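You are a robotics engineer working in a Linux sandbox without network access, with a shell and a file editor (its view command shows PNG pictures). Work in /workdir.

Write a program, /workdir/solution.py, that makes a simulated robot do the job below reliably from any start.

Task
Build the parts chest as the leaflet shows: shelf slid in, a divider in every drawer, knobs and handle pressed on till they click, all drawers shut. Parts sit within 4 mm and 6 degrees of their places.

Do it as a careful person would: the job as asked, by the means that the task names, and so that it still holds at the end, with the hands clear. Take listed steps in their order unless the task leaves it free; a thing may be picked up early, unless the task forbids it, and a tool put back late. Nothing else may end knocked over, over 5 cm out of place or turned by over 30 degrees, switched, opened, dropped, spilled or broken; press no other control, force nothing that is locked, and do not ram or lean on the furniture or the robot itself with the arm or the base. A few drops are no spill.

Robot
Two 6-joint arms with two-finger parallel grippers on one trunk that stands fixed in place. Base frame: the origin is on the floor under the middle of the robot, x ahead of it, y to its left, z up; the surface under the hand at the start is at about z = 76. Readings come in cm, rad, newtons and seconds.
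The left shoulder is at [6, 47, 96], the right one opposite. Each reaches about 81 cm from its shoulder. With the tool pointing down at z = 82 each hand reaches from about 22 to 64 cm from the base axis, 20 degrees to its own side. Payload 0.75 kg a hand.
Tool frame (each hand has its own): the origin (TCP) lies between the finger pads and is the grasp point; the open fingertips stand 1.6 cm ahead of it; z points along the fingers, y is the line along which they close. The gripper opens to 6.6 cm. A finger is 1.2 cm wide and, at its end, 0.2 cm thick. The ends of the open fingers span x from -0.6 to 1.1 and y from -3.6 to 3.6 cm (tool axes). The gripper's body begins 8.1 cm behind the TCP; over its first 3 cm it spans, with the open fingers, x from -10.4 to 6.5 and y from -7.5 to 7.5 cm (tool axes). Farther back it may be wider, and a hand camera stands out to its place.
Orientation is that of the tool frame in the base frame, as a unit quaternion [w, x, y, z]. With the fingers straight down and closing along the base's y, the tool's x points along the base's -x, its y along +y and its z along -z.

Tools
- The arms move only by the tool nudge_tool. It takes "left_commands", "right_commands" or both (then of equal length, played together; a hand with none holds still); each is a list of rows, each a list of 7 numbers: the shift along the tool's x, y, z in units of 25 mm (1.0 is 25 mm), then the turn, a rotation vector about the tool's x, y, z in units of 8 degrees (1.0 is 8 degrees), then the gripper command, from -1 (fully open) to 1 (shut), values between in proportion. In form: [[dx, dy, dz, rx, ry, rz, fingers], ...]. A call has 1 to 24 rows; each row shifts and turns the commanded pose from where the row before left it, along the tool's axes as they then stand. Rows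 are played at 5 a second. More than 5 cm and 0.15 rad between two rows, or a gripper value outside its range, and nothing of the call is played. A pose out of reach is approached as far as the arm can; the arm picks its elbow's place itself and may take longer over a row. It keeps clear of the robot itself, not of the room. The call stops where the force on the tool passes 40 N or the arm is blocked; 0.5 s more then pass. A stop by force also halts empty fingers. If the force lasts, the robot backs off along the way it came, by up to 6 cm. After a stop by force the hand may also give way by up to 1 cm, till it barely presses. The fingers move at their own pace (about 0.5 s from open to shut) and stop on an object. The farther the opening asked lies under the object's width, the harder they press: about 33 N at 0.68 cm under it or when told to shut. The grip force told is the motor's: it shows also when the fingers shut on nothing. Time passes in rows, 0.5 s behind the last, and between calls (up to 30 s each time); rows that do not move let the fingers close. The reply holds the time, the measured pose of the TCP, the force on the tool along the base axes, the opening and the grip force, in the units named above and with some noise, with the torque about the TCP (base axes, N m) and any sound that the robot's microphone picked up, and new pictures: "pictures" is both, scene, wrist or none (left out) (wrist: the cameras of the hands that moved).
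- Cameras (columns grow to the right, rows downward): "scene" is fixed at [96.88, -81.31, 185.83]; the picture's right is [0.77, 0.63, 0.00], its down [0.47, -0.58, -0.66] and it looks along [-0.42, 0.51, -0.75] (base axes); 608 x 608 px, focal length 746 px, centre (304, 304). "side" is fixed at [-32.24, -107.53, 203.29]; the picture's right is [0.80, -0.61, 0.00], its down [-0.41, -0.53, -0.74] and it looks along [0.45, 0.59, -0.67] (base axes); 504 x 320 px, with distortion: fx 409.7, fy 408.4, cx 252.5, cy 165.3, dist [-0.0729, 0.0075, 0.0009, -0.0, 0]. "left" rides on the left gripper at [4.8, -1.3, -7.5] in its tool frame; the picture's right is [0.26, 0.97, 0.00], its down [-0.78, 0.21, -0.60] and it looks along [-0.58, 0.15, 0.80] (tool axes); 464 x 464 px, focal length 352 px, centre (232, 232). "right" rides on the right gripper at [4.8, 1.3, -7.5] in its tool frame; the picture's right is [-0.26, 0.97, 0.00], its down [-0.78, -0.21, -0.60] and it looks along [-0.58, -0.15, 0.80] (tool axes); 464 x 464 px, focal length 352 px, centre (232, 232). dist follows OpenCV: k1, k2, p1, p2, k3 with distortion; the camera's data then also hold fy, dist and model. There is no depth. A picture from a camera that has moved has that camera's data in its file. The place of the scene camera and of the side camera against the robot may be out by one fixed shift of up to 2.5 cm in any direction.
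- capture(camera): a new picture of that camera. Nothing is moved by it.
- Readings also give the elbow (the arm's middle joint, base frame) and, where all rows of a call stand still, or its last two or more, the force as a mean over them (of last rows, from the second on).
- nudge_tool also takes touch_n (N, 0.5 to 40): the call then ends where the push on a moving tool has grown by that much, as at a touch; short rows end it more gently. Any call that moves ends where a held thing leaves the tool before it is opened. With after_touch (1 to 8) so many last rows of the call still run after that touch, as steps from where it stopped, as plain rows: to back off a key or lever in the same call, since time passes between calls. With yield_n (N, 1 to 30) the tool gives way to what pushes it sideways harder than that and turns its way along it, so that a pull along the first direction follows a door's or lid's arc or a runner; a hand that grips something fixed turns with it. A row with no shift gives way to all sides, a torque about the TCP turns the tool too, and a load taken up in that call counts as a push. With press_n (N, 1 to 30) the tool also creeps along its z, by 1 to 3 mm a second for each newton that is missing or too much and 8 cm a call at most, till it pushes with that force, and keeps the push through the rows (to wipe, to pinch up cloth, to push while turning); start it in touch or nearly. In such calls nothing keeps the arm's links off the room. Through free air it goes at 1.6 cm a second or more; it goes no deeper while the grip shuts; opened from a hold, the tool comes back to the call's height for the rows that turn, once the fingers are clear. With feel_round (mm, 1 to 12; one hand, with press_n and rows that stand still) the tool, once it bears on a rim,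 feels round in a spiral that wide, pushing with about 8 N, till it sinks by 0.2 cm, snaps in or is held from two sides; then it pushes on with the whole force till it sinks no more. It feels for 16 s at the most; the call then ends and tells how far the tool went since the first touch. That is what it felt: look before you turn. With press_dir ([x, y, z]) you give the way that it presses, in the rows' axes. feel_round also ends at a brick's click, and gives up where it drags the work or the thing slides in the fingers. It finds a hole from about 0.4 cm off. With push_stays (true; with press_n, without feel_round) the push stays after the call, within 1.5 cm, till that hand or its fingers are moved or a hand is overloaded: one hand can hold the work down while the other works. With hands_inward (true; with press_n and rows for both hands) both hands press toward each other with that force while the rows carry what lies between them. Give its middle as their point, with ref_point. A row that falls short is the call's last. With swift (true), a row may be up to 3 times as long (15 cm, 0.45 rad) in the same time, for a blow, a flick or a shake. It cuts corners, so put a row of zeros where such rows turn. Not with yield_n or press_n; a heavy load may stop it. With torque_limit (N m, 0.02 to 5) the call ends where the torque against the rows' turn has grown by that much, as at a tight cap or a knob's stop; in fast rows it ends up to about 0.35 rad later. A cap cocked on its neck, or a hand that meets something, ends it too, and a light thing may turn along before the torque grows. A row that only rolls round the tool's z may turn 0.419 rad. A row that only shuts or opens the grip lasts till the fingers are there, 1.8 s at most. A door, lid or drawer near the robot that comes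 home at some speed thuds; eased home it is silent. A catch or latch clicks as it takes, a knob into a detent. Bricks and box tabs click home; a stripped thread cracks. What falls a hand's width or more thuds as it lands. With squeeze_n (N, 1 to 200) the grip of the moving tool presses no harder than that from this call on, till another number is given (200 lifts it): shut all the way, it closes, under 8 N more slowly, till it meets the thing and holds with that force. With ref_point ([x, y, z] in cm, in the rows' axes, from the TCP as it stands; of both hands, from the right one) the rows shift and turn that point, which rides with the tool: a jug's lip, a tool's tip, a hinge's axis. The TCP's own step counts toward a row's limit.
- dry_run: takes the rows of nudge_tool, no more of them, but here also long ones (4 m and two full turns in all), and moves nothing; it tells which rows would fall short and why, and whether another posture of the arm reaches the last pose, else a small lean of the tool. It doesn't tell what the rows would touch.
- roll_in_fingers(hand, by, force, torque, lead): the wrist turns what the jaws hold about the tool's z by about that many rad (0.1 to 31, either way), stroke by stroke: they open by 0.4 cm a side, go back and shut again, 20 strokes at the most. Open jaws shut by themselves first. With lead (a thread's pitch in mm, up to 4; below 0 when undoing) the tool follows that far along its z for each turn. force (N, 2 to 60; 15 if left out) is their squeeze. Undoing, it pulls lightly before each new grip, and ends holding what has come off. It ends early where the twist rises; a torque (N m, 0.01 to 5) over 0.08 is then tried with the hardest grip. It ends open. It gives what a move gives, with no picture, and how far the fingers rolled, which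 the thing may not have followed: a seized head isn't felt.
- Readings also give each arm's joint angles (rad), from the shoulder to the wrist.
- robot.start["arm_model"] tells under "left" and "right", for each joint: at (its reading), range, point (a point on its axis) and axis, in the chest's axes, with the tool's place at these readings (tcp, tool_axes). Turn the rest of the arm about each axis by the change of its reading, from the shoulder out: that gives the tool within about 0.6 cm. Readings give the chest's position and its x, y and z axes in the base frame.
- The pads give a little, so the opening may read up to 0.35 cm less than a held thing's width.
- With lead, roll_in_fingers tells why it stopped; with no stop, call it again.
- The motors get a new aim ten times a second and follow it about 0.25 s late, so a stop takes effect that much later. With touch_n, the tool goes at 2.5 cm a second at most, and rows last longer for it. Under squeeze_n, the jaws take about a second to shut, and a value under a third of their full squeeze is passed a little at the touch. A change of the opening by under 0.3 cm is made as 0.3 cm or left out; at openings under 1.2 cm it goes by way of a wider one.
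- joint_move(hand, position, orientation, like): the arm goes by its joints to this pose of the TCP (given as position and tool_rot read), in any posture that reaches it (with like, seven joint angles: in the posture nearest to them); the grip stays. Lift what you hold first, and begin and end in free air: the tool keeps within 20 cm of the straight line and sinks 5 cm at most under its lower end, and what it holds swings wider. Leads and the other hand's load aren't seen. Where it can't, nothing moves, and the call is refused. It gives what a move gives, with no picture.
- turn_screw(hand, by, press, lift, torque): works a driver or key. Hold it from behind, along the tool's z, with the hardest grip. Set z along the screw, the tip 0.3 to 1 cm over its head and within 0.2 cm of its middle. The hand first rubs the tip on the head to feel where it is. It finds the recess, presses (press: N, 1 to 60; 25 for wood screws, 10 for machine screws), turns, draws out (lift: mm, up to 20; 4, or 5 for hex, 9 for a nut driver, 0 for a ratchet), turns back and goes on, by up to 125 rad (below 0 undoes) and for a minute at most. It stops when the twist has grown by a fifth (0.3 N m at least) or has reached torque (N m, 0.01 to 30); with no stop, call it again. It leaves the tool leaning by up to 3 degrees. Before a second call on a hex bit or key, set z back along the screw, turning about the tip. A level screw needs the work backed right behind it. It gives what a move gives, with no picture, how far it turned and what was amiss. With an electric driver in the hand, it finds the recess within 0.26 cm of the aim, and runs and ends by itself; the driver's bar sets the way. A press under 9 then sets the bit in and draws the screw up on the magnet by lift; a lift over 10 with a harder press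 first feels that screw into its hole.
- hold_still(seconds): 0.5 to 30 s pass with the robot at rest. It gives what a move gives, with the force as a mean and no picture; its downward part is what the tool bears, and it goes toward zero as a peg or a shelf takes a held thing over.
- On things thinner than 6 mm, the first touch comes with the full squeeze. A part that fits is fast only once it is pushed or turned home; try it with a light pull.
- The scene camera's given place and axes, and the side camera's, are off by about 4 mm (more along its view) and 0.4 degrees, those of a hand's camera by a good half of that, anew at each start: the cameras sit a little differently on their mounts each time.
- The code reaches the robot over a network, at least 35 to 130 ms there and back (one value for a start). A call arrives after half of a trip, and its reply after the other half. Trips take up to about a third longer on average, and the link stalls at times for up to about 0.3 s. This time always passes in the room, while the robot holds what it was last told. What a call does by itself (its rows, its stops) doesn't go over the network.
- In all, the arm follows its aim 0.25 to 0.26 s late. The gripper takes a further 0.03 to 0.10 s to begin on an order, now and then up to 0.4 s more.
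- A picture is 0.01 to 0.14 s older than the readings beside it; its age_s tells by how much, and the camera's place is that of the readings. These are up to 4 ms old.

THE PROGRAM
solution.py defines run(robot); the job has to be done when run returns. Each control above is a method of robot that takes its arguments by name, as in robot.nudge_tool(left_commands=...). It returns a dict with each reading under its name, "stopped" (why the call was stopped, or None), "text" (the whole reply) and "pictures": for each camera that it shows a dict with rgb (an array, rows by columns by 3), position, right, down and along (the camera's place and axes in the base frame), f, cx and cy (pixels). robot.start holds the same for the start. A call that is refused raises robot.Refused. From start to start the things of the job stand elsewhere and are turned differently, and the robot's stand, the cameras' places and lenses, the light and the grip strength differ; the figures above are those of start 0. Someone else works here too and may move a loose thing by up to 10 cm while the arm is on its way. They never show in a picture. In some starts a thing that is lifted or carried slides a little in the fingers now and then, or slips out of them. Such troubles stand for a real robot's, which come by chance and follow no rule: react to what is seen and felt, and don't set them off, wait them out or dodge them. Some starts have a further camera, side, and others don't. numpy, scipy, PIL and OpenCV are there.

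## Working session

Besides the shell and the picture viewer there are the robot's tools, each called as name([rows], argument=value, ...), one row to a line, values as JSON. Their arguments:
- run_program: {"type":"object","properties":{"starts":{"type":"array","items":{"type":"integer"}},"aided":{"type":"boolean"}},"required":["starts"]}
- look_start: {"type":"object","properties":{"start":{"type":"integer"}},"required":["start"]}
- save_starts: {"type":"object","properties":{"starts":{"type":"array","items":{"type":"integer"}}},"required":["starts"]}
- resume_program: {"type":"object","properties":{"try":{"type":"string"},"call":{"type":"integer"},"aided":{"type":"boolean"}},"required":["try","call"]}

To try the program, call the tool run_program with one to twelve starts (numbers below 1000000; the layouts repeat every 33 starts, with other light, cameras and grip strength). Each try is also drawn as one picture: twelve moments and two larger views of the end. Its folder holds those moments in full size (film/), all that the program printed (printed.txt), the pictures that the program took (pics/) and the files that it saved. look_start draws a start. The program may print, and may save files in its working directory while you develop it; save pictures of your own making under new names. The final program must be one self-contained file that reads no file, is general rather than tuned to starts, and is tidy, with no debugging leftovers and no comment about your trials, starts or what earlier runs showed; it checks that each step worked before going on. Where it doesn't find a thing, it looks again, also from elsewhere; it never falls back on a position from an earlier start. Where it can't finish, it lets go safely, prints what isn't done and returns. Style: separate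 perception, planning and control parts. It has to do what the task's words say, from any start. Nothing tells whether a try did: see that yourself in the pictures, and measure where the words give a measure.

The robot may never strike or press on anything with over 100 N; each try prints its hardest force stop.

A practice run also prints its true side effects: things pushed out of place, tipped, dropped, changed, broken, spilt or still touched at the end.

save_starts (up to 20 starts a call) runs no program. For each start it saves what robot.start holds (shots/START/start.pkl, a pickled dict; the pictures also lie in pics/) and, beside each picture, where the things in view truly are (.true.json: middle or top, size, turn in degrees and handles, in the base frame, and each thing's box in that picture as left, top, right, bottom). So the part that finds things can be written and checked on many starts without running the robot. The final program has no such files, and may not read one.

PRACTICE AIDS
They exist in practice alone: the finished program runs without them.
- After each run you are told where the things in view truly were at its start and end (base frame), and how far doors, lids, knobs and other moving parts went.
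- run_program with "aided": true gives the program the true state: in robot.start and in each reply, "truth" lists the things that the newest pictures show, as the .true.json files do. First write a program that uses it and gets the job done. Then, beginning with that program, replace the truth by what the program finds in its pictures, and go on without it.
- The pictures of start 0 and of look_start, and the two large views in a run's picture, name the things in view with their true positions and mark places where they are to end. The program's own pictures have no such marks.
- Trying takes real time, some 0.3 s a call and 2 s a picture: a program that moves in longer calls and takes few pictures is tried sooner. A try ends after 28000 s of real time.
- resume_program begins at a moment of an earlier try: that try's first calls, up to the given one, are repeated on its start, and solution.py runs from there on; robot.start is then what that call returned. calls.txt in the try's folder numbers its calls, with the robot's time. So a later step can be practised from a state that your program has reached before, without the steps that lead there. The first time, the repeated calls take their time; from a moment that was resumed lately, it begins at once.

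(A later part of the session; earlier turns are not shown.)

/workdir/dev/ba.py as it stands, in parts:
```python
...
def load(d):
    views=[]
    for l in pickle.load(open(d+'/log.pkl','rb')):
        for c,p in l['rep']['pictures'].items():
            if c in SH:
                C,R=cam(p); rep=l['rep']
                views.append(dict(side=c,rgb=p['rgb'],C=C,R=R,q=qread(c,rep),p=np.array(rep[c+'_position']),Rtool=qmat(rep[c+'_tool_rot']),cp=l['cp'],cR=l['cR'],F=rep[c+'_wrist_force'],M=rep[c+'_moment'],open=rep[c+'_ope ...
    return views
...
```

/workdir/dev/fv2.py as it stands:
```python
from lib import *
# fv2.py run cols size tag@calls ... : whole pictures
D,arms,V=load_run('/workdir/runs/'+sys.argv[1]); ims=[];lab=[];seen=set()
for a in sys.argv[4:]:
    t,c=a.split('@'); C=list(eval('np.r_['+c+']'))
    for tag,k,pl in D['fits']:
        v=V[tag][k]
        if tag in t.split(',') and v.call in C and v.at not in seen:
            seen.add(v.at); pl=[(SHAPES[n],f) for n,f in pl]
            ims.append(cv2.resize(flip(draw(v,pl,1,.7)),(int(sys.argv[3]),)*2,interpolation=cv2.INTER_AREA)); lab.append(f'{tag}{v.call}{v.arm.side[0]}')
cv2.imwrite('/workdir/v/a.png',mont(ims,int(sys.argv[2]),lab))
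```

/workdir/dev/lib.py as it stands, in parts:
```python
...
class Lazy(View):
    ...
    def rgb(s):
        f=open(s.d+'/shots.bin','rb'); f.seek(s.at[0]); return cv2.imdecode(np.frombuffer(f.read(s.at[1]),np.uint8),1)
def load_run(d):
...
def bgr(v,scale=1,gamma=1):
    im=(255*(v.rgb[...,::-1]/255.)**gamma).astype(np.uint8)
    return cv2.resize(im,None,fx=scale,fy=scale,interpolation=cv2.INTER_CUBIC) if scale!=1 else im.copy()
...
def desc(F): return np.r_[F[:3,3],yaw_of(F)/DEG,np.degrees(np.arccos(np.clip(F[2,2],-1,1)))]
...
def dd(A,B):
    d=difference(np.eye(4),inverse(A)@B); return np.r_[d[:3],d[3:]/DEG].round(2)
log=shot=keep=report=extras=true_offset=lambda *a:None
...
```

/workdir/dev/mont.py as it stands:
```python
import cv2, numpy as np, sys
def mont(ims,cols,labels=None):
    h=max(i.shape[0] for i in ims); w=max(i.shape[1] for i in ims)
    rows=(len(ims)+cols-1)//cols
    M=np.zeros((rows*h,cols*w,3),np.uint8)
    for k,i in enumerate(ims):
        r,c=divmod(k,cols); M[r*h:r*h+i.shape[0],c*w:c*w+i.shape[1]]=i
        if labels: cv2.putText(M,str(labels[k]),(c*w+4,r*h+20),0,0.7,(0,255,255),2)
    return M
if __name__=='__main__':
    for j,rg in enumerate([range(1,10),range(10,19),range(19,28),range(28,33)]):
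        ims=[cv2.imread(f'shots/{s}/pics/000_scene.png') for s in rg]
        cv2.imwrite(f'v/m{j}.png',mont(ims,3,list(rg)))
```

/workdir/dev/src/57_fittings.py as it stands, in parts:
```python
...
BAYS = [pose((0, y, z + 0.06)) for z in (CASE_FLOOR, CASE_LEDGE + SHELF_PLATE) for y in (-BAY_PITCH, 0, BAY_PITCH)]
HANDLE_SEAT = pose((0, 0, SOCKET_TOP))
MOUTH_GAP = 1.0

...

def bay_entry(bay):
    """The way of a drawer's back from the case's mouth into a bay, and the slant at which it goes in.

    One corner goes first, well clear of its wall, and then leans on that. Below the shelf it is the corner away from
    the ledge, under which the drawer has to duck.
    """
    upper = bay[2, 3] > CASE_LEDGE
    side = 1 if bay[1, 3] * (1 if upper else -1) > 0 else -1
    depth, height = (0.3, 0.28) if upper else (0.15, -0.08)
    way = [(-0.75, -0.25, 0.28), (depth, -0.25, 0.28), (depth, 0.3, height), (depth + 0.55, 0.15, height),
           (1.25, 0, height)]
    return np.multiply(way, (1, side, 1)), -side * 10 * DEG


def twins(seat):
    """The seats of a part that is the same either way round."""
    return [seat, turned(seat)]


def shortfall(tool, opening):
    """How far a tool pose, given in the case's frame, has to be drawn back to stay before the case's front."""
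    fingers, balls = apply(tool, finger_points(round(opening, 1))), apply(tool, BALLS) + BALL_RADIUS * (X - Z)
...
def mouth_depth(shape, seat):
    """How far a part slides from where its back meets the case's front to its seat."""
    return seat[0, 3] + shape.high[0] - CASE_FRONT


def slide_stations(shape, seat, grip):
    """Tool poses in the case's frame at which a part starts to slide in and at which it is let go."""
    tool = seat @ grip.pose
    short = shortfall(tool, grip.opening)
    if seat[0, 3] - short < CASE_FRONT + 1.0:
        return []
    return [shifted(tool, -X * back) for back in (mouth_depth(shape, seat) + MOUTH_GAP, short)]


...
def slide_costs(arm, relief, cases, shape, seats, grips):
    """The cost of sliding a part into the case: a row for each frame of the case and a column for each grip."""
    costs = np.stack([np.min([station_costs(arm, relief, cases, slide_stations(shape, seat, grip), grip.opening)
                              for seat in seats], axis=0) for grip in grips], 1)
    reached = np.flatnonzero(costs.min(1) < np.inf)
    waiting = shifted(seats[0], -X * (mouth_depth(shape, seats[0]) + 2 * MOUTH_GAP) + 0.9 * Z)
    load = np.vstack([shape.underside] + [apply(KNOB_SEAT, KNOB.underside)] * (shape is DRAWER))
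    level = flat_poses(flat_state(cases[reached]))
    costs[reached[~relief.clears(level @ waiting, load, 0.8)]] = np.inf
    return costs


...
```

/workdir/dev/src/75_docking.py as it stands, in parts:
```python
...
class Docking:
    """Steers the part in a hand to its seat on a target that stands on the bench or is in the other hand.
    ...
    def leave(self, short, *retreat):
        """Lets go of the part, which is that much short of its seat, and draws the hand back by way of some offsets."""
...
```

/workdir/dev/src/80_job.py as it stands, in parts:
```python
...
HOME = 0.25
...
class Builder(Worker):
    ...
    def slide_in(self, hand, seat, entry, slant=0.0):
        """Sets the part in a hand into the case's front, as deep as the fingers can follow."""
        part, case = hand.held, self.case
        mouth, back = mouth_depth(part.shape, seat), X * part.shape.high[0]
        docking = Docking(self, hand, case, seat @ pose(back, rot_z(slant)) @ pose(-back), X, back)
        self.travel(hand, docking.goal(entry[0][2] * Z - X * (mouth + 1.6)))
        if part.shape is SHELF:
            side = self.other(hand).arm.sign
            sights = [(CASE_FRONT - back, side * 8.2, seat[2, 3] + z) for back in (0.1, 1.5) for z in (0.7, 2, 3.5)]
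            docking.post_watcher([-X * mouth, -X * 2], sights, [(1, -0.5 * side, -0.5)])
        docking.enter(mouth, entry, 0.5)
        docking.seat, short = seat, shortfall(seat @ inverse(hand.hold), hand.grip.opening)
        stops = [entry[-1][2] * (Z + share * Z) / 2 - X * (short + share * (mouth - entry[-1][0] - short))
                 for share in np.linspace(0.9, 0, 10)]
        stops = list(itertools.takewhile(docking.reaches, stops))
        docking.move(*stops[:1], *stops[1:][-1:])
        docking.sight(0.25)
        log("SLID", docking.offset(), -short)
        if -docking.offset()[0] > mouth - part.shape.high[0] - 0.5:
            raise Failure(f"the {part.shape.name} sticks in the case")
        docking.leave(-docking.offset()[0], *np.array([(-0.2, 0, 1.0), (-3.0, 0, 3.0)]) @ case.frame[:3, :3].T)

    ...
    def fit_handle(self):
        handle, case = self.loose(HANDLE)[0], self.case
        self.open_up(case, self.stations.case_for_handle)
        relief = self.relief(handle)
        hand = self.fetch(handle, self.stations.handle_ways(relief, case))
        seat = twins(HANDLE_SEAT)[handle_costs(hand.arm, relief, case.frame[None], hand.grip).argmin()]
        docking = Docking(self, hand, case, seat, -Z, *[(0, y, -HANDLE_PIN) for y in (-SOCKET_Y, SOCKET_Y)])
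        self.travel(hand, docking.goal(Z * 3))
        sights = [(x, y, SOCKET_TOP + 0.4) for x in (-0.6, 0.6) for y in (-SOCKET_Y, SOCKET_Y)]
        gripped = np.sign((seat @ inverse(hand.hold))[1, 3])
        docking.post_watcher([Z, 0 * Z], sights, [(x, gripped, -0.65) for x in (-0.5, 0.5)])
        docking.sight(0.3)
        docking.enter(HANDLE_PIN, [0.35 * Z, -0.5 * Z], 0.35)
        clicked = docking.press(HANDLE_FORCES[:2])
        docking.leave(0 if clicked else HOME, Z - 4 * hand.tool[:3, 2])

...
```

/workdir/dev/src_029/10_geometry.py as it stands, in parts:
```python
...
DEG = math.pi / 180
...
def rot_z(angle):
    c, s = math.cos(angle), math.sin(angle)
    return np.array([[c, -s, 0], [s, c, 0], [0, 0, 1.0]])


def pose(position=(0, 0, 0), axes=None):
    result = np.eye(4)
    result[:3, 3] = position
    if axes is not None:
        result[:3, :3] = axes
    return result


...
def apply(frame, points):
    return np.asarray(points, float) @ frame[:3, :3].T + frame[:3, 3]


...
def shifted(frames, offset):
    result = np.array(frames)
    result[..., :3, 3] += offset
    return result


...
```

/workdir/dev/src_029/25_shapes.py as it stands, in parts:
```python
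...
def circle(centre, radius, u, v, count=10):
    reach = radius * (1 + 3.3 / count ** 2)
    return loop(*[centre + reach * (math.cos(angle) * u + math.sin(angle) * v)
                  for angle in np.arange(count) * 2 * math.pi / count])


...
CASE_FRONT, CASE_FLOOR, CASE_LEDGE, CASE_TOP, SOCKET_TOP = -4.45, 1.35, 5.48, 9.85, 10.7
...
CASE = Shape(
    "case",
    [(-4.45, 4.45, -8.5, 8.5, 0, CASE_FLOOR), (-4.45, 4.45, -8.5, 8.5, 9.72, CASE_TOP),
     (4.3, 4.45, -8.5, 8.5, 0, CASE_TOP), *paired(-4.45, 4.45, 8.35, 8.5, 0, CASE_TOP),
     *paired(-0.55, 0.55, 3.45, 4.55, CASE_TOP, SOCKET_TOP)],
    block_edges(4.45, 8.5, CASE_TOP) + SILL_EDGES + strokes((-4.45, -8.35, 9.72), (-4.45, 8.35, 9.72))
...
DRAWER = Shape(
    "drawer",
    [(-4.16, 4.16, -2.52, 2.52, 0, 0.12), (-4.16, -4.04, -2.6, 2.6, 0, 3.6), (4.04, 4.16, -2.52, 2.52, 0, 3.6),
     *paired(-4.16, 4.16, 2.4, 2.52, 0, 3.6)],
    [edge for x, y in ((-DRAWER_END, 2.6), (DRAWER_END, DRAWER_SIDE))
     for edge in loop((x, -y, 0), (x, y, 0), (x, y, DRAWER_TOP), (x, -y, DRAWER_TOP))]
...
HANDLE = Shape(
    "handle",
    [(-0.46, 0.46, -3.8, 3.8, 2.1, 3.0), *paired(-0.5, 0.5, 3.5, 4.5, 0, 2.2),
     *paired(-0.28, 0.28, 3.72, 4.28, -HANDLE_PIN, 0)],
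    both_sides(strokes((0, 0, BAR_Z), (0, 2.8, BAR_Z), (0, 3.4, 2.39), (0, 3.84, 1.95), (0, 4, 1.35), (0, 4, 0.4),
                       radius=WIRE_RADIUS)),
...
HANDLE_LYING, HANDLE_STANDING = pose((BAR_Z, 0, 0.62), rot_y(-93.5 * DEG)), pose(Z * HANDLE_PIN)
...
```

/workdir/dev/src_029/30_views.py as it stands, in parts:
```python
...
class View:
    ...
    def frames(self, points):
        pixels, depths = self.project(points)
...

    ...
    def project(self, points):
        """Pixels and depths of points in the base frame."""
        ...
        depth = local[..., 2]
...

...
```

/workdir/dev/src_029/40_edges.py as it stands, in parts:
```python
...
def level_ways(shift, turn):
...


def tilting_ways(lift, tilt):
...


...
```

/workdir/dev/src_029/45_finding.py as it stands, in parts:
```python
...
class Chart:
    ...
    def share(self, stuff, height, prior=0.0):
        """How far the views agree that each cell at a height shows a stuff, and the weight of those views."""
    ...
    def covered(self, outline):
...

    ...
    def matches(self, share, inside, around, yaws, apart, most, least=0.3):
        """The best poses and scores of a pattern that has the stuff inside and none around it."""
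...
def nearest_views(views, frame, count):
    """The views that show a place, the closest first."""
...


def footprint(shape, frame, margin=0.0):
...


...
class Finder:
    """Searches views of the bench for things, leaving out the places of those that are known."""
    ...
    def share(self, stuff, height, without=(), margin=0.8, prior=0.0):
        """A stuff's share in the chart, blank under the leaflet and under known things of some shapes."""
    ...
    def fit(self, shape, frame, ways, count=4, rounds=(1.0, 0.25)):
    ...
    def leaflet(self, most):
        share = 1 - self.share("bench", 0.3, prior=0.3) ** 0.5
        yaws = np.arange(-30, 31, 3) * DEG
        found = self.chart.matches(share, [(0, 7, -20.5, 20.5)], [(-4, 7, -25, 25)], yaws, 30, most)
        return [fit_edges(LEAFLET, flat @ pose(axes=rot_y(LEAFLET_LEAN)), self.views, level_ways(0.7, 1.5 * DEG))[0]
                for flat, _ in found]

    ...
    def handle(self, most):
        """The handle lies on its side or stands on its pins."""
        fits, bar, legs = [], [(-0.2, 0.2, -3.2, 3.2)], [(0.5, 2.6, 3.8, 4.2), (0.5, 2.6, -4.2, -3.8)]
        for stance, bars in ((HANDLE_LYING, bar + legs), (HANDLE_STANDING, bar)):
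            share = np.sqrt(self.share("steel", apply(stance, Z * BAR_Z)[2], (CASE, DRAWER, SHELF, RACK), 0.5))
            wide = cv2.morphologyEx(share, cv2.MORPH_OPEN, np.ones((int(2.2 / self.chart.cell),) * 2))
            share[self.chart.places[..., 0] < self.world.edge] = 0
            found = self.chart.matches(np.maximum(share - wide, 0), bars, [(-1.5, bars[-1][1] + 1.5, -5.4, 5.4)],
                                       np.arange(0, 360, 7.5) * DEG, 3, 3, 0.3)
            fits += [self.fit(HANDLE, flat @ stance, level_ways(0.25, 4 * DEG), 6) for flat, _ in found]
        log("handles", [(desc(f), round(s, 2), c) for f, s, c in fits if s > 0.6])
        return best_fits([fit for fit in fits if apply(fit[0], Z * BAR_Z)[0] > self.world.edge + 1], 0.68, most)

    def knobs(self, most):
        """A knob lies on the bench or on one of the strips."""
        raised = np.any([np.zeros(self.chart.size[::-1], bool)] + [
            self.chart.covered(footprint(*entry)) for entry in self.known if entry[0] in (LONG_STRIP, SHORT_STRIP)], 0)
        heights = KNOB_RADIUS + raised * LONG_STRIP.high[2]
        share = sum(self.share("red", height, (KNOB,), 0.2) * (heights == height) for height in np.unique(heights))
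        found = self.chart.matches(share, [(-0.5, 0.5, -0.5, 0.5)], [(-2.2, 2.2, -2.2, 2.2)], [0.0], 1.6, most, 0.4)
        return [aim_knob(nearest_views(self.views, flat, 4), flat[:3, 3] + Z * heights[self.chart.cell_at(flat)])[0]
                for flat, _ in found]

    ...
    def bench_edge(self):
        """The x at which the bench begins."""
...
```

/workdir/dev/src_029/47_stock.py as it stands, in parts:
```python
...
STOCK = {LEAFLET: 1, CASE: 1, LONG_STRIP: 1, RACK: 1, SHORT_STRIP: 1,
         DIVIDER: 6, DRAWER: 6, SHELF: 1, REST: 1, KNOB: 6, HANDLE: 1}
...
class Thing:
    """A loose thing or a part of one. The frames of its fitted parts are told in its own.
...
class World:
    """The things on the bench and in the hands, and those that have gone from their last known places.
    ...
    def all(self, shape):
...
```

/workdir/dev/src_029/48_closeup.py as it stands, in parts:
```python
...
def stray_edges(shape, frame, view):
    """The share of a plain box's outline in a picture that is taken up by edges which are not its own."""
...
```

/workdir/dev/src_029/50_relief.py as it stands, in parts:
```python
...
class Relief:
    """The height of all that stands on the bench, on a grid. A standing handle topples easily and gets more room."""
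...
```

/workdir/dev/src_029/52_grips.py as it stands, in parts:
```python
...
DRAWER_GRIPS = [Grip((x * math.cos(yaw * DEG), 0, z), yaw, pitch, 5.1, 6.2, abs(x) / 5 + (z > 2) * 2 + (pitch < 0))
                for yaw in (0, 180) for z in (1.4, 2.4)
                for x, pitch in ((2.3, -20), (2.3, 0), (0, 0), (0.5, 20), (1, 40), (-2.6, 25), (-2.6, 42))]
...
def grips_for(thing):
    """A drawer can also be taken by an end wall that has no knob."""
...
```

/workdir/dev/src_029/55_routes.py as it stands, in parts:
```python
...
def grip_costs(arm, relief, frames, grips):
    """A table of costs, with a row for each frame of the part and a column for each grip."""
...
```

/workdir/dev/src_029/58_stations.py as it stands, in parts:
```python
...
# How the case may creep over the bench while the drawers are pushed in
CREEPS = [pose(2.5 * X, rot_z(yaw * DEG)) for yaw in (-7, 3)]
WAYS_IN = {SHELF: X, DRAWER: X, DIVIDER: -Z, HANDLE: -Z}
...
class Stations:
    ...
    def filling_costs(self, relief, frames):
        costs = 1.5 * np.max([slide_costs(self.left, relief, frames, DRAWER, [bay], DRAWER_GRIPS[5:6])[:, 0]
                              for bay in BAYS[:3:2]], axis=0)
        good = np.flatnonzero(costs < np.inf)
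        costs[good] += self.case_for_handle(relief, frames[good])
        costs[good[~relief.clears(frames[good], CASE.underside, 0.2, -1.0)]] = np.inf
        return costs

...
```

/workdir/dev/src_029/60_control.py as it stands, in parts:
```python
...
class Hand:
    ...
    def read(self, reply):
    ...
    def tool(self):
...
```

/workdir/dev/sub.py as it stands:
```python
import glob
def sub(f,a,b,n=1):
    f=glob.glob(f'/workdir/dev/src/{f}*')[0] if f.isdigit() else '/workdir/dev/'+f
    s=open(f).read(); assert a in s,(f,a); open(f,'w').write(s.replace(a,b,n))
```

View /workdir/v/a.png

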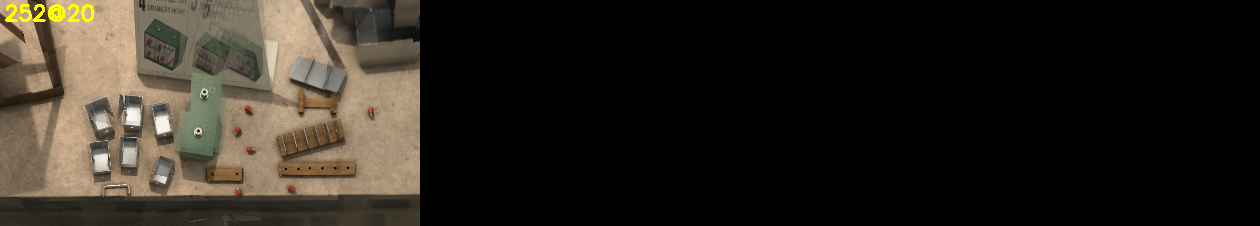

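```bash
cd /workdir/dev; cat > ed.py <<'EOF'
from sub import sub
s=open('src/57_fittings.py').read()
a=s.index('def bay_entry'); b=s.index('def twins')
s=s[:a]+'''def bay_entry(bay):
    """The way of a drawer's back from the case's mouth into a bay, and the slant at which it goes in.

    One corner goes first, well clear of its wall, and then leans on that. Below the shelf it is the corner away from
    the ledge, under which the drawer has to duck.
    """
    upper = bay[2, 3] > CASE_LEDGE
    side = 1 if bay[1, 3] * (1 if upper else -1) > 0 else -1
    slant, depth, height = (8, 0.33, 0.3) if upper else (10, 0.15, -0.08)
    way = [(-0.7, -0.22, 0.27), (depth, -0.22, 0.27), (depth, 0.28, height), (depth + 0.55, 0.12, height),
           (1.25, 0, height)]
    return np.multiply(way, (1, side, 1)), -side * slant * DEG


def slanted(shape, seat, slant):
    """A seat that is turned about the middle of the part's back."""
    back = X * shape.high[0]
    return seat @ pose(back, rot_z(slant)) @ pose(-back)


'''+s[b:]
open('src/57_fittings.py','w').write(s)
sub('57','''    return [shifted(tool, -X * back) for back in (mouth_depth(shape, seat) + MOUTH_GAP, short)]
''','''    entering = slanted(shape, seat, bay_entry(seat)[1] * (shape is DRAWER)) @ grip.pose
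    return [shifted(entering, -X * (mouth_depth(shape, seat) + MOUTH_GAP)), shifted(tool, -X * short)]
''')
sub('57','MOUTH_GAP = 1.0','MOUTH_GAP = 1.3')
sub('57','(mouth_depth(shape, seats[0]) + 2 * MOUTH_GAP)','(mouth_depth(shape, seats[0]) + MOUTH_GAP + 0.7)')
sub('80','''        mouth, back = mouth_depth(part.shape, seat), X * part.shape.high[0]
        docking = Docking(self, hand, case, seat @ pose(back, rot_z(slant)) @ pose(-back), X, back)
''','''        docking = Docking(self, hand, case, slanted(part.shape, seat, slant), X, X * part.shape.high[0])
        mouth = mouth_depth(part.shape, seat)
''')
sub('58','''CREEPS = [pose(2.5 * X, rot_z(yaw * DEG)) for yaw in (-7, 3)]''','''CREEPS = [pose(2.2 * X, rot_z(yaw * DEG)) for yaw in (-4, 3)]''')
sub('58','''        costs = 1.5 * np.max([slide_costs(self.left, relief, frames, DRAWER, [bay], DRAWER_GRIPS[5:6])[:, 0]
                              for bay in BAYS[:3:2]], axis=0)
        good = np.flatnonzero(costs < np.inf)
''','''        costs, good = np.zeros(len(frames)), np.arange(len(frames))
        for bay in [bay for bay in BAYS if bay[1, 3]]:
            sliding = slide_costs(self.left, relief, frames[good], DRAWER, [bay], DRAWER_GRIPS[5:6])[:, 0]
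            costs[good] = np.maximum(costs[good], 1.5 * sliding)
            good = np.flatnonzero(costs < np.inf)
''')
sub('45','''        share = 1 - self.share("bench", 0.3, prior=0.3) ** 0.5
        yaws''','''        share = (1 - self.share("bench", 0.3, prior=0.3) ** 0.5) * (self.chart.places[..., 0] > self.world.edge + 8)
        yaws''')
EOF
python3 ed.py; cat t_find.py | head -30; W=150 ./lg.sh 029_start203 1690 1790 2 | grep -v confirm | head -40;  python3 fv2.py 029_start203 4 330 o,w,home,m@1722:1737
```

```text
from lib import *
def mosaic(V,things,cell=.2,corner=(33,-66),size=(250,590)):
    tot=0;wt=1e-6
    g=np.stack(np.meshgrid(corner[0]+cell*np.arange(size[0]),corner[1]+cell*np.arange(size[1])),-1)
    best=np.full(size[::-1],1e9);M=np.zeros(size[::-1]+(3,),np.uint8)
    for v in V:
        H=v.level_homography(corner,cell,TABLE_Z+1.2)
        im=warp(v.rgb,H,size); m=warp(v.clear*255,H,size)>250
        d=np.linalg.norm(g-v.camera[:2,3],axis=2)/(v.camera[2,3]-76)
        m&=(((g-v.camera[:2,3])@v.camera[:2,2]+(76-v.camera[2,3])*v.camera[2,2])>0)&(d<best)
        M[m]=im[m]; best[m]=d[m]
    M=np.ascontiguousarray(M.transpose(1,0,2)[::-1,::-1,::-1])
    P=lambda p:(int(size[1]-1-(p[1]-corner[1])/cell),int(size[0]-1-(p[0]-corner[0])/cell))
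    for sh,F in things:
        col={'drawer':(0,255,255),'case':(0,255,255),'knob':(255,255,0),'shelf':(255,0,255) if F[2,2]>0 else (0,0,255)}.get(sh.name,(0,255,0))
        for c,h in zip(sh.centres,sh.halves):
            if sh is LEAFLET: cv2.line(M,P(apply(F,(0,-21,0))),P(apply(F,(0,21,0))),col); continue
            pts=np.array([P(p) for p in apply(F,c+h*np.array(list(itertools.product((-1,1),repeat=3))))])
            cv2.polylines(M,[cv2.convexHull(pts)],True,col,1)
        if sh in (DRAWER,CASE): cv2.circle(M,P(apply(F,(-4.3,0,0))),4,(0,0,255),-1)
    return M
if __name__=='__main__':
    ims=[];lab=[]
    for d in sys.argv[1:]:
        D,arms,V=load_run('/workdir/runs/'+d); V=V['tour']; t0=time.process_time()
        T=find_everything(V); from collections import Counter
        print(d,round(time.process_time()-t0,1),dict(Counter(s.name for s,_ in T)),[desc(F).round(1) for s,F in T if s is SHELF])
        pickle.dump([(s.name,F) for s,F in T],open('/workdir/runs/'+d+'/things.pkl','wb'))
        ims.append(mosaic(V,T)); lab.append(d[9:])
    cv2.imwrite('../v/a.png',mont(ims,3,lab))
1691 measure handle [41.71 -13.47 76.6 -93.35 93.51] [-0.02 0.04 0.1 0.22 -0.01 0] 0.84 35
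1696 measure handle [41.74 -13.61 76.6 -95.41 93.49] [-0.01 -0.03 0.14 -1.93 0.01 0.14] 0.82 29
1699 closed 0.73
1701 hold handle [-0.21 0.02 -0.21 0.44 4.6 -0.05] 0.88 28 1
1721 ENTERED -0.08 of 0.5 [0.07 0.13 0.17 0.13]
1722 FEEL ['the right tool went since the first touch: [0.1, 0.05, -0.54]', 'stopped in row 2 (right hand): it sank and bears again, or is held from t
1723 ENTERED 0.44 of 0.5 [0.08 0.04 0.16 0.04]
1724 PUSH 6 [52.18 -7.53 88.44] [1.1, 1.2, 7.0] []
1725 PUSH 13 [52.21 -7.54 88.34] [-2.6, -4.6, 16.7] []
1726 PUSH 0 [52.18 -7.49 88.48] [1.2, 1.3, 0.3] []
1728 = pushing a handle home cpu171 w2129
1728 PUSH HOME handle right 0 0 -35 2.33
1732 measure case [55.47 -5.12 75.85 -29.84 0.37] [0.21 0.2 0 -0.13 0.05 1.55] 0.85 22
1732 seated handle [-0.02 -0.04 -0.12 0 0.01 1.35] 0.51 62
1732 PUSH HOME handle right 180 0 35 2.33
1734 measure case [55.27 -4.89 75.76 -31.4 0.37] [-0.29 0.09 -0.09 -0.11 0.01 -1.55] 0.81 24
1734 seated handle [0.08 -0.22 0.17 0.01 -0.01 -2.38] 0.46 65
1734 PUSH HOME handle right 0 -10 -35 3.58
1736 measure case [55.25 -4.83 75.78 -31.35 0.43] [-0.05 0.05 -0.07 -0.16 -0.02 0.05] 0.82 30
1736 seated handle [-0.21 -0.01 -0.07 -0.01 0.01 1.74] 0.55 70
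1736 FAILURE the handle does not go home push_home cpu173 w2146
1769 = fitting a handle cpu178 w2209
1769 FAILURE no handle is found fit_handle>loose cpu178 w2209
```

View /workdir/v/a.png

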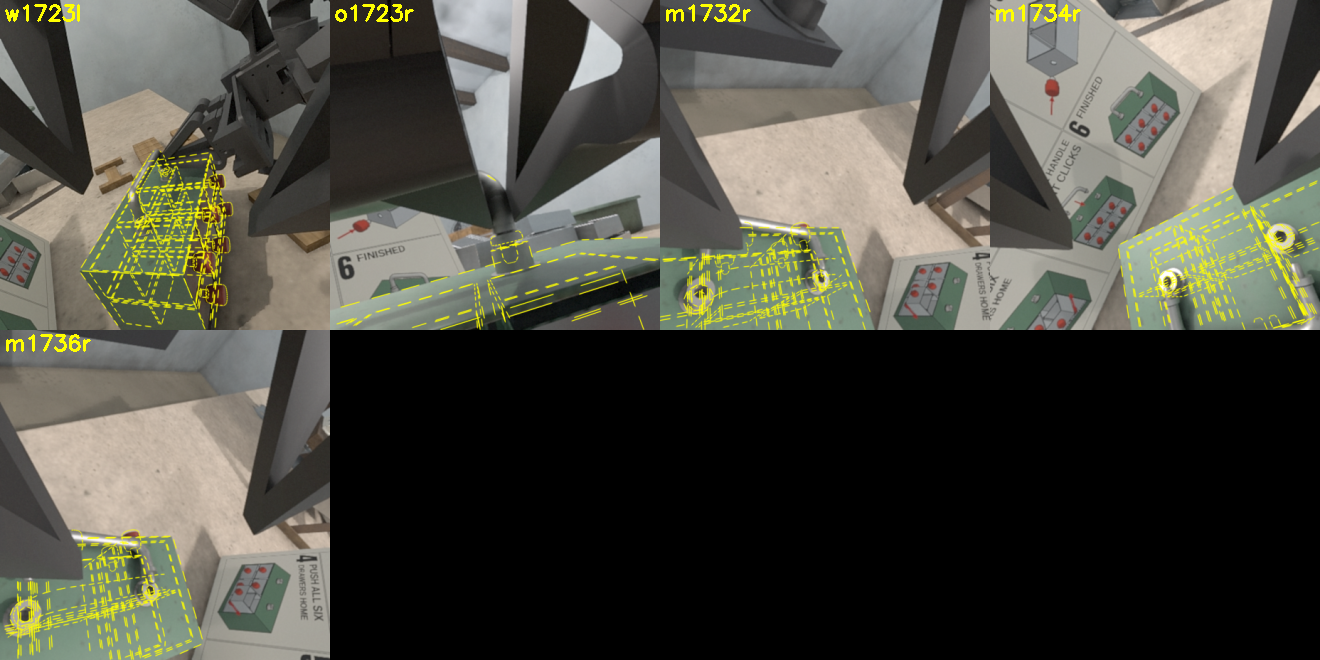

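```bash
cd /workdir/dev; python3 - <<'EOF'
from lib import *
D,arms,V=load_run('/workdir/runs/029_start203')
ims=[np.ascontiguousarray(v.rgb[::-1,::-1,::-1]) for v in V['m'] if 1730<=v.call<=1737]
ims+=[np.ascontiguousarray(v.rgb[::-1,::-1,::-1]) for t in 'wo' for v in V[t] if v.call in (1721,1723)][:3]
cv2.imwrite('/workdir/v/a.png',mont(ims,3,['']*6))
EOF
```

```text
(no output)
```

View /workdir/v/a.png

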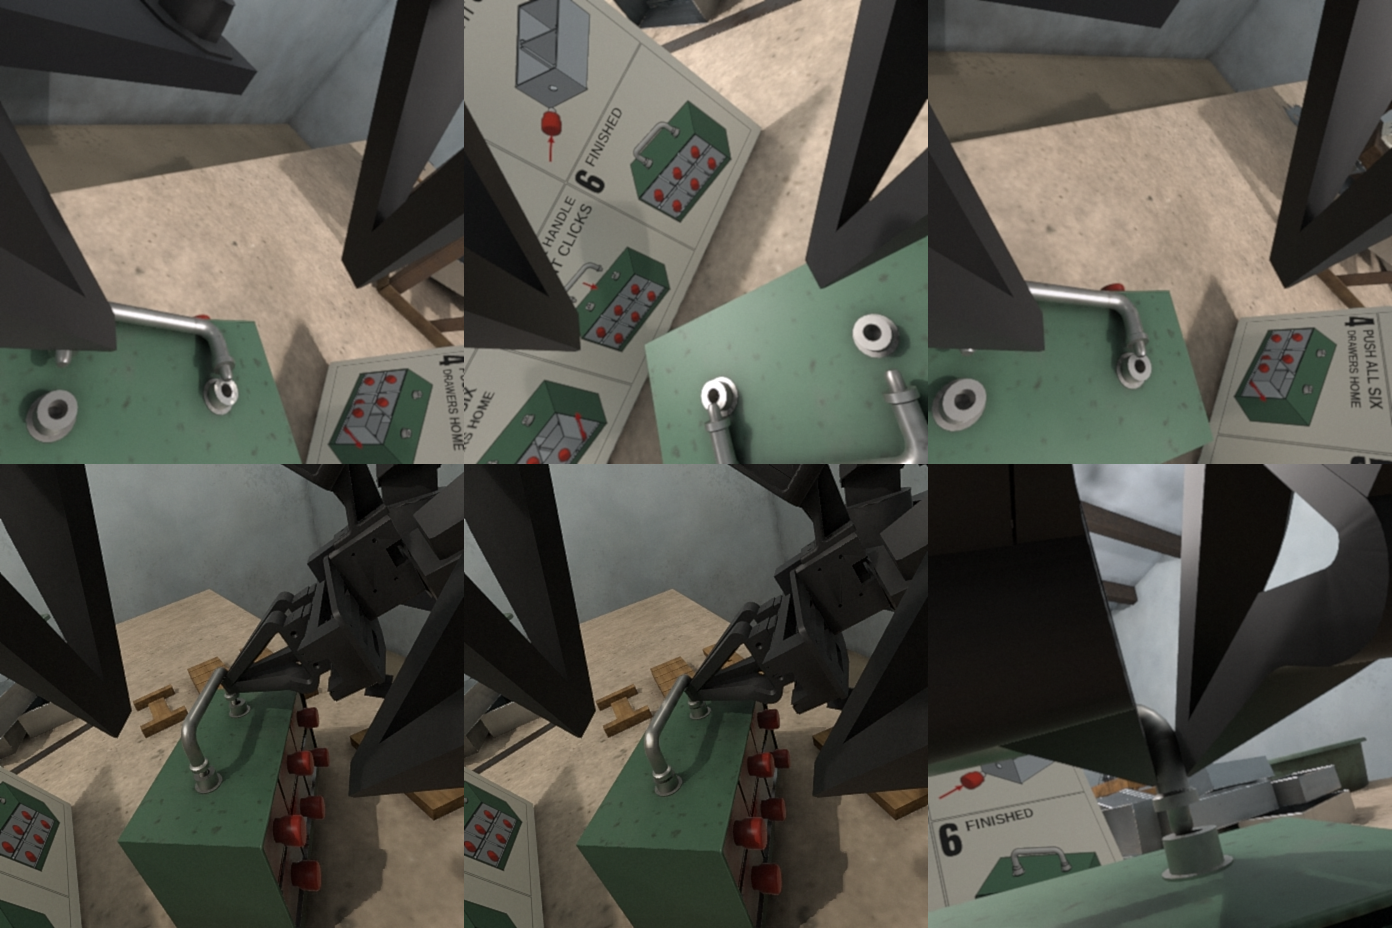

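```bash
cd /workdir/dev; cat src/50*; sed -n '/^def level_ways/,$p' src/40*; cat t_hf2.py | head -20; grep -n "def load_run" -A22 lib.py
```

```text
# ---------------------------------------------------------------------------
# Planning: what is in the way
# ---------------------------------------------------------------------------


class Relief:
    """The height of all that stands on the bench, on a grid. A standing handle topples easily and gets more room."""

    CELL, CORNER, SIZE = 0.2, np.array([26.0, -80.0]), (310, 780)

    def __init__(self, world, *without):
        self.edge, self.things = world.edge, [thing for thing in world.things if thing not in without]
        self.heights = np.maximum(self.patches(world.clutter, 60, 15), self.patches(world.blind, 2 * KNOB_RADIUS, 3))
        slabs = []
        for shape, frame in world.placed(*without):
            boxes = zip(shape.centres, shape.halves)
            if shape is LEAFLET:
                boxes = [((4, 0, z), (4, 21, 1)) for z in range(1, 31, 2)]
            elif shape is DRAWER:
                boxes = [(shape.middle, shape.high - shape.middle)]
            elif shape is HANDLE and frame[2, 2] > 0.5:
                boxes = [(shape.middle, shape.high - shape.middle + (1.0, 1.0, 0.3))]
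            for centre, half in boxes:
                corners = apply(frame, centre + half * np.array(list(itertools.product((-1, 1), repeat=3))))
                slabs.append((corners[:, 2].max() - TABLE_Z, corners[:, :2]))
        standing = np.zeros_like(self.heights)
        for height, outline in sorted(slabs, key=lambda slab: slab[0]):
            cells = np.round((outline - self.CORNER) / self.CELL * 16).astype(np.int32)
            cv2.fillConvexPoly(standing, cv2.convexHull(cells), float(height), shift=4)
        self.heights = np.maximum(self.heights, standing)
        self.widened = {}

    def patches(self, places, height, size):
        heights = np.zeros(self.SIZE[::-1], np.float32)
        heights[tuple(self.cells(places)[::-1])] = height
        return cv2.dilate(heights, np.ones((size, size), np.uint8))

    def cells(self, points):
        return [np.clip((points[..., axis] - self.CORNER[axis]) / self.CELL + 0.5, 0, self.SIZE[axis] - 1)
                .astype(np.int32) for axis in (0, 1)]

    def under(self, points, reach):
        """The greatest height within a level distance of each point."""
        radius = round(reach / self.CELL)
        if radius not in self.widened:
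            disc = cv2.getStructuringElement(cv2.MORPH_ELLIPSE, (2 * radius + 1,) * 2)
            self.widened[radius] = cv2.dilate(self.heights, disc)
        columns, rows = self.cells(points)
        return self.widened[radius][rows, columns]

    def rise(self, frames, points, margin, radius=0.0, floor=0.0, droop=0.0):
        """How far each frame has to be raised for balls round these of its points to keep a margin from the things.

        Above things they keep droop more; from the bare bench they need only keep the distance floor.
        """
        points = apply_each(frames, points)
        heights = self.under(points, margin + radius)
        needed = np.where(heights > 0, heights + margin + droop, floor)
        return TABLE_Z + radius + np.max(needed - points[..., 2], axis=1)

    def hand_rise(self, tools, opening, margin, floor=0.0):
        return np.maximum(self.rise(tools, finger_points(round(opening, 1)), margin, floor=floor),
                          self.rise(tools, BALLS, 0.3 + margin, BALL_RADIUS, 0.5))

    def clears(self, frames, points, margin, floor=0.0):
        return self.rise(frames, points, margin, floor=floor) <= 0

    def clears_hand(self, tools, opening, margin, floor=0.0):
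        return self.hand_rise(tools, opening, margin, floor) <= 0

    def crowding(self, tools, opening):
        """A cost for the hand's nearness to things, infinite where it would touch them."""
        costs = np.where(self.clears_hand(tools, opening, 0.0), 4.0, np.inf)
        for margin, cost in ((0.4, 1.2), (1.0, 0.0)):
            fits = np.flatnonzero(costs < np.inf)
            costs[fits[self.clears_hand(tools[fits], opening, margin)]] = cost
        return costs
def level_ways(shift, turn):
    return [np.r_[X * shift, 0, 0, 0], np.r_[Y * shift, 0, 0, 0], np.r_[0, 0, 0, Z * turn]]


def tilting_ways(lift, tilt):
    return [np.r_[Z * lift, 0, 0, 0], np.r_[0, 0, 0, X * tilt], np.r_[0, 0, 0, Y * tilt]]


def held_ways(shape, tool, frame, slide, swivel):
    """A thing between the pads may slide along them and swivel on them. The handle's rod also rolls between them."""
    x, y, z = tool[:3, :3].T
    turns = [x * DEG, y * swivel, z * DEG]
    if shape is HANDLE:
        rod = max(frame[:3, :3].T, key=lambda axis: abs(axis @ x))
        turns = [1.5 * rod * swivel, 2 * y * swivel, cross(rod, y) * DEG]
    lever = frame[:3, 3] - apply(tool, Z * 0.8)
    return ([np.r_[shift, 0, 0, 0] for shift in (x * slide, y * 0.04, z * slide)]
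            + [np.r_[cross(turn, lever), turn] for turn in turns])
from t_chk import *
import lib
for d in dirs(eval('np.r_['+sys.argv[1]+']')):
    n=int(d.split('start')[-1])%33; w,_=world_of(d); V=load_run(d)[2]['tour'][:24]
    H=w.all(HANDLE); 
    for h in H: w.things.remove(h)
    got=[]
    Finder.handle.__globals__['log']=lambda *a: got.append(a)
    F=Finder(V,w).handle(1)
    c=[a for a in got if a[0]=='handles'][0][1]
    e=None if not (F and H) else dd(H[0].frame,F[0])
    true=[s for p,s,k in c if F and np.linalg.norm(p[:2]-F[0][:2,3])<1]; false=[s for p,s,k in c if not(F and np.linalg.norm(p[:2]-F[0][:2,3])<1)]
    print(n,'none' if e is None else '%.2f %.0f'%(np.linalg.norm(e[:3]),np.linalg.norm(e[3:])),'T',*true,'F',*false,end=' ;; ' if n%3!=2 else '\n',flush=True)
20:def load_run(d):
21-    D=pickle.load(open(d+'/dump.pkl','rb')); s=int(d.rstrip('/').split('start')[-1])
22-    arms={k:Arm(k,start_of(s)) for k in SIDES}
23-    for k in arms: arms[k].set_calibration(D['cal'][k])
24-    V={}
25-    for tag,L in D['saved'].items():
26-        V[tag]=[]
27-        for e in L:
28-            if 'at' in e:
29-                V[tag].append(Lazy(d,e,arms)); continue
30-            rgb=cv2.imdecode(e['png'],1); pic=dict(rgb=rgb,f=e['f'],cx=rgb.shape[1]/2,cy=rgb.shape[0]/2)
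31-            if e['side']: v=View(pic,arms[e['side']],e['motors'],e['opening'])
32-            else:
33-                C=e['camera']; v=View(dict(pic,right=C[:3,0],down=C[:3,1],along=C[:3,2],position=C[:3,3]))
34-            v.call=e['call']; V[tag].append(v)
35-    for k,a in arms.items():
36-        if 'white' in D: a.bench_colour=D['white'][k]
37-        elif 'tour' in V: a.bench_colour=bench_colour([v for v in V['tour'] if v.arm is a])
38-    return D,arms,V
39-def bgr(v,scale=1,gamma=1):
40-    im=(255*(v.rgb[...,::-1]/255.)**gamma).astype(np.uint8)
41-    return cv2.resize(im,None,fx=scale,fy=scale,interpolation=cv2.INTER_CUBIC) if scale!=1 else im.copy()
42-def flip(im): return cv2.rotate(im,cv2.ROTATE_180)
```

```bash
cd /workdir/dev; cat > ed.py <<'EOF'
from sub import sub
sub('80','''        docking.leave(0 if clicked else HOME, Z - 4 * hand.tool[:3, 2])''','''        back = -hand.tool[:3, 2]
        docking.leave(0 if clicked else HOME, 2 * back * (1, 1, 0), Z + 4.5 * back)''')
sub('45','''        log("handles"''','''        if any(thing.shape is HANDLE for thing in self.world.lost):
            fits += [fit for case in self.world.all(CASE) for fit in self.handles_on(case.frame, bar + legs)]
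        log("handles"''')
sub('45','''    def knobs(self, most):''','''    def handles_on(self, case, bars):
        """Fits of a handle that stands in the case's sockets or has toppled from them, maybe with a pin on one."""
        share = (1 - self.share("green", CASE_TOP + 0.6, prior=1.0)) * self.chart.covered(footprint(CASE, case, 0.5))
        found = self.chart.matches(share, bars, [(-1.5, 4.1, -5.4, 5.4)], np.arange(0, 360, 7.5) * DEG, 2, 4, 0.15)
        starts = [flat @ pose(Z * (CASE_TOP + 0.15)) @ HANDLE_LYING for flat, _ in found]
        ways = level_ways(0.25, 4 * DEG) + tilting_ways(0.1, 4 * DEG)
        return [self.fit(HANDLE, start, ways, 6, (1.0, 0.5, 0.2)) for start in starts + [case @ pose(Z * SOCKET_TOP)]]

    def knobs(self, most):''')
EOF
python3 ed.py; cat > t_ht.py <<'EOF'
from lib import *
d='/workdir/runs/029_start203'
D,arms,V=load_run(d); E=pickle.load(open(d+'/end.pkl','rb'))
SH={s.name:s for s in STOCK}
def world():
    w=World(); w.edge=33.
    case=None
    for n,F in E:
        t=Thing(SH[n]); t.frame=F
        if n in('shelf','drawer','divider','knob'): continue
        w.things.append(t)
    h=Thing(HANDLE); w.lost.append(h); return w
calls=sorted({v.call for v in V['tour']}); print(calls)
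Finder.handle.__globals__['log']=lambda *a: print(*a)
for c in calls[-5:-2]:
    w=world(); W=[v for v in V['tour'] if v.call==c]; f=Finder(W,w); w.edge=f.bench_edge(); case=w.all(CASE)[0]
    print([(round(s,2),k) for _,s,k in f.handles_on(case.frame,[(-0.2, 0.2, -3.2, 3.2),(0.5, 2.6, 3.8, 4.2), (0.5, 2.6, -4.2, -3.8)])])
    F=f.handle(1)
    if F:
        h=w.lost.pop(); h.frame=F[0]; w.things.append(h); print('rel',dd(case.frame,F[0]))
        r=Relief(w,h)
        for s,a in arms.items():
            c=grip_costs(a,r,h.frame[None],grips_for(h))[0]; print(s,np.sort(c)[:6].round(1),(c<np.inf).sum(),c[:8].round(1))
        ims=[]
        for v in nearest_views(W,F[0],4):
            im=bgr(v); P=v.project(apply(F[0],HANDLE.points))[0]
            for p in P: cv2.circle(im,tuple(p.astype(int)),1,(0,255,255),-1)
            c=P.mean(0).astype(int).clip(100,364); ims.append(cv2.resize(im[c[1]-100:c[1]+100,c[0]-100:c[0]+100],None,fx=1.5,fy=1.5))
        cv2.imwrite('/workdir/v/a.png',mont(ims,4,['']*4))
for c in calls[:2]:
    w=world(); W=[v for v in V['tour'] if v.call==c]; f=Finder(W,w); w.things=[]; w.edge=f.bench_edge(); F=f.case(1)[0]
    print('bare',[(round(s,2),k) for _,s,k in f.handles_on(F,[(-0.2, 0.2, -3.2, 3.2),(0.5, 2.6, 3.8, 4.2), (0.5, 2.6, -4.2, -3.8)])])
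EOF
python3 t_ht.py
```

```text
[20, 76, 183, 546, 1279, 1404, 1759, 1791, 1822, 1853, 1884, 1915]
[(0.74, 374), (0.56, 401), (0.42, 426), (0.4, 332), (0.54, 357)]
handles [(array([ 53.75,  -3.93,  86.61, 133.36,  91.06]), 0.75, 373)]
rel [ -1.86   0.11  10.77  -7.16 -90.65  -7.16]
left [9.  9.5 inf inf inf inf] 2 [inf inf inf inf inf inf inf inf]
right [ 6.3  6.3  6.5  7.   7.5 14.3] 6 [inf inf inf inf inf inf inf inf]
[(0.73, 366), (0.53, 409), (0.39, 415), (0.41, 327), (0.54, 348)]
handles [(array([ 53.72,  -3.91,  86.69, 151.89,  92.12]), 0.74, 366)]
rel [ -1.91   0.11  10.85  -6.22 -91.79  -6.95]
left [6.1 9.5 inf inf inf inf] 2 [inf inf inf inf inf inf inf inf]
right [ 4.3  6.2  6.4  6.4  7.6 12.4] 6 [inf inf inf inf inf inf inf inf]
[(0.76, 364), (0.55, 404), (0.42, 424), (0.39, 338), (0.55, 358)]
handles [(array([ 53.74,  -3.88,  86.69, 158.96,  92.13]), 0.76, 365)]
rel [ -1.9    0.14  10.85  -6.15 -91.8   -7.32]
left [6.1 9.4 inf inf inf inf] 2 [inf inf inf inf inf inf inf inf]
right [4.3 6.2 6.4 6.5 7.6 9.1] 6 [inf inf inf inf inf inf inf inf]
bare [(0.5, 457), (0.53, 412), (0.48, 446), (0.46, 414), (0.51, 344)]
bare [(0.5, 458), (0.5, 421), (0.51, 448), (0.47, 436), (0.51, 349)]
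```

View /workdir/v/a.png

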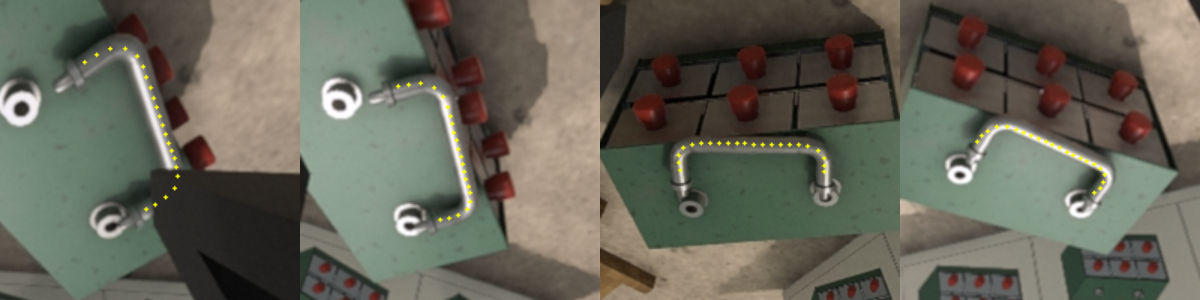

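```bash
cd /workdir/dev; grep -nE "FAILURE|FACING|found drawer" ../runs/029_start229/log.txt | cut -c1-140 | sed -n 7,30p; cat > t_ud.py <<'EOF'
from lib import *
SH={s.name:s for s in STOCK}
d='/workdir/runs/029_start229'
D,arms,V=load_run(d); E=pickle.load(open(d+'/end.pkl','rb'))
calls=sorted({v.call for v in V['tour']}); W=[v for v in V['tour'] if v.call==calls[-1]]
P=[(SH[n],F) for n,F in E]; ims=[];lab=[]
for s,F in P:
    if s is DRAWER:
        vs=nearest_views(W,F,4); print(desc(F),[round(stray_edges(DRAWER,F,v),3) for v in vs])
        for v in vs[:2]:
            c=v.project(apply(F,DRAWER.middle)[None])[0][0].astype(int).clip(90,374); ims.append(cv2.resize(bgr(v)[c[1]-90:c[1]+90,c[0]-90:c[0]+90],None,fx=1.1,fy=1.1)); lab.append(str(F[:2,3].round()))
cv2.imwrite('/workdir/v/a.png',mont(ims,6,lab))
EOF
python3 t_ud.py
```

```text
147:[186] FACING [8.8 2.7]
230:[280] FACING [9.2 3. ]
276:[335] FAILURE stopped in row 10 (left hand): the held thing left the tool; the commanded pose is now the measured one fit_divider>shift>
300:[359] found drawer [ 47.35  14.11  77.91 -59.73  28.67] [ 0.26  1.9  -5.67 -1.69 29.17  3.92]
327:[401] FAILURE the drawer is not where it was fit_divider>shift>carry>put>measure  cpu52 w509
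351:[424] found drawer [ 38.27   1.93  76.92 -84.48   8.98] [-7.9  -0.51  0.92  8.03  4.03  5.48]
390:[488] FACING [-1.2 -1.4]
580:[618] FAILURE the divider does not go in fit_divider>enter>attempts  cpu76 w768
611:[650] FACING [0.4 2. ]
801:[781] FAILURE the divider does not go in fit_divider>enter>attempts  cpu94 w970
832:[812] FACING [5.4 2.6]
1022:[938] FAILURE the divider does not go in fit_divider>enter>attempts  cpu109 w1164
1053:[969] FACING [ 1.7 -1.5]
1243:[1097] FAILURE the divider does not go in fit_divider>enter>attempts  cpu125 w1375
1285:[1149] FACING [4.6 2.7]
1475:[1285] FAILURE the divider does not go in fit_divider>enter>attempts  cpu142 w1615
1530:[1362] FACING [8.1 6.4]
1592:[1442] FACING [11.  -0.4]
1654:[1514] FACING [7.9 5.3]
1716:[1587] FACING [-0.1 -2.9]
1906:[1724] FAILURE the divider does not go in fit_divider>enter>attempts  cpu189 w2120
1945:[1775] FACING [ 3.1 -0.2]
2135:[1913] FAILURE the divider does not go in fit_divider>enter>attempts  cpu205 w2342
2163:[1944] FACING [0.2 1.7]
[56.8  37.93 76.   90.25  0.  ] [0.291, 0.373, 0.386, 0.248]
[ 42.68  42.    76.   119.87   0.  ] [0.328, 0.359, 0.454]
[  42.77   30.04   76.   -149.82    0.  ] [0.245, 0.599, 0.436, 0.187]
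[52.69 23.94 76.   59.9   0.  ] [0.301, 0.347, 0.482, 0.348]
[  42.75   18.     76.   -149.97    0.  ] [0.257, 0.643, 0.357, 0.193]
[39.16 -5.77 76.17 90.59  0.58] [0.0, 0.006, 0.105]
```

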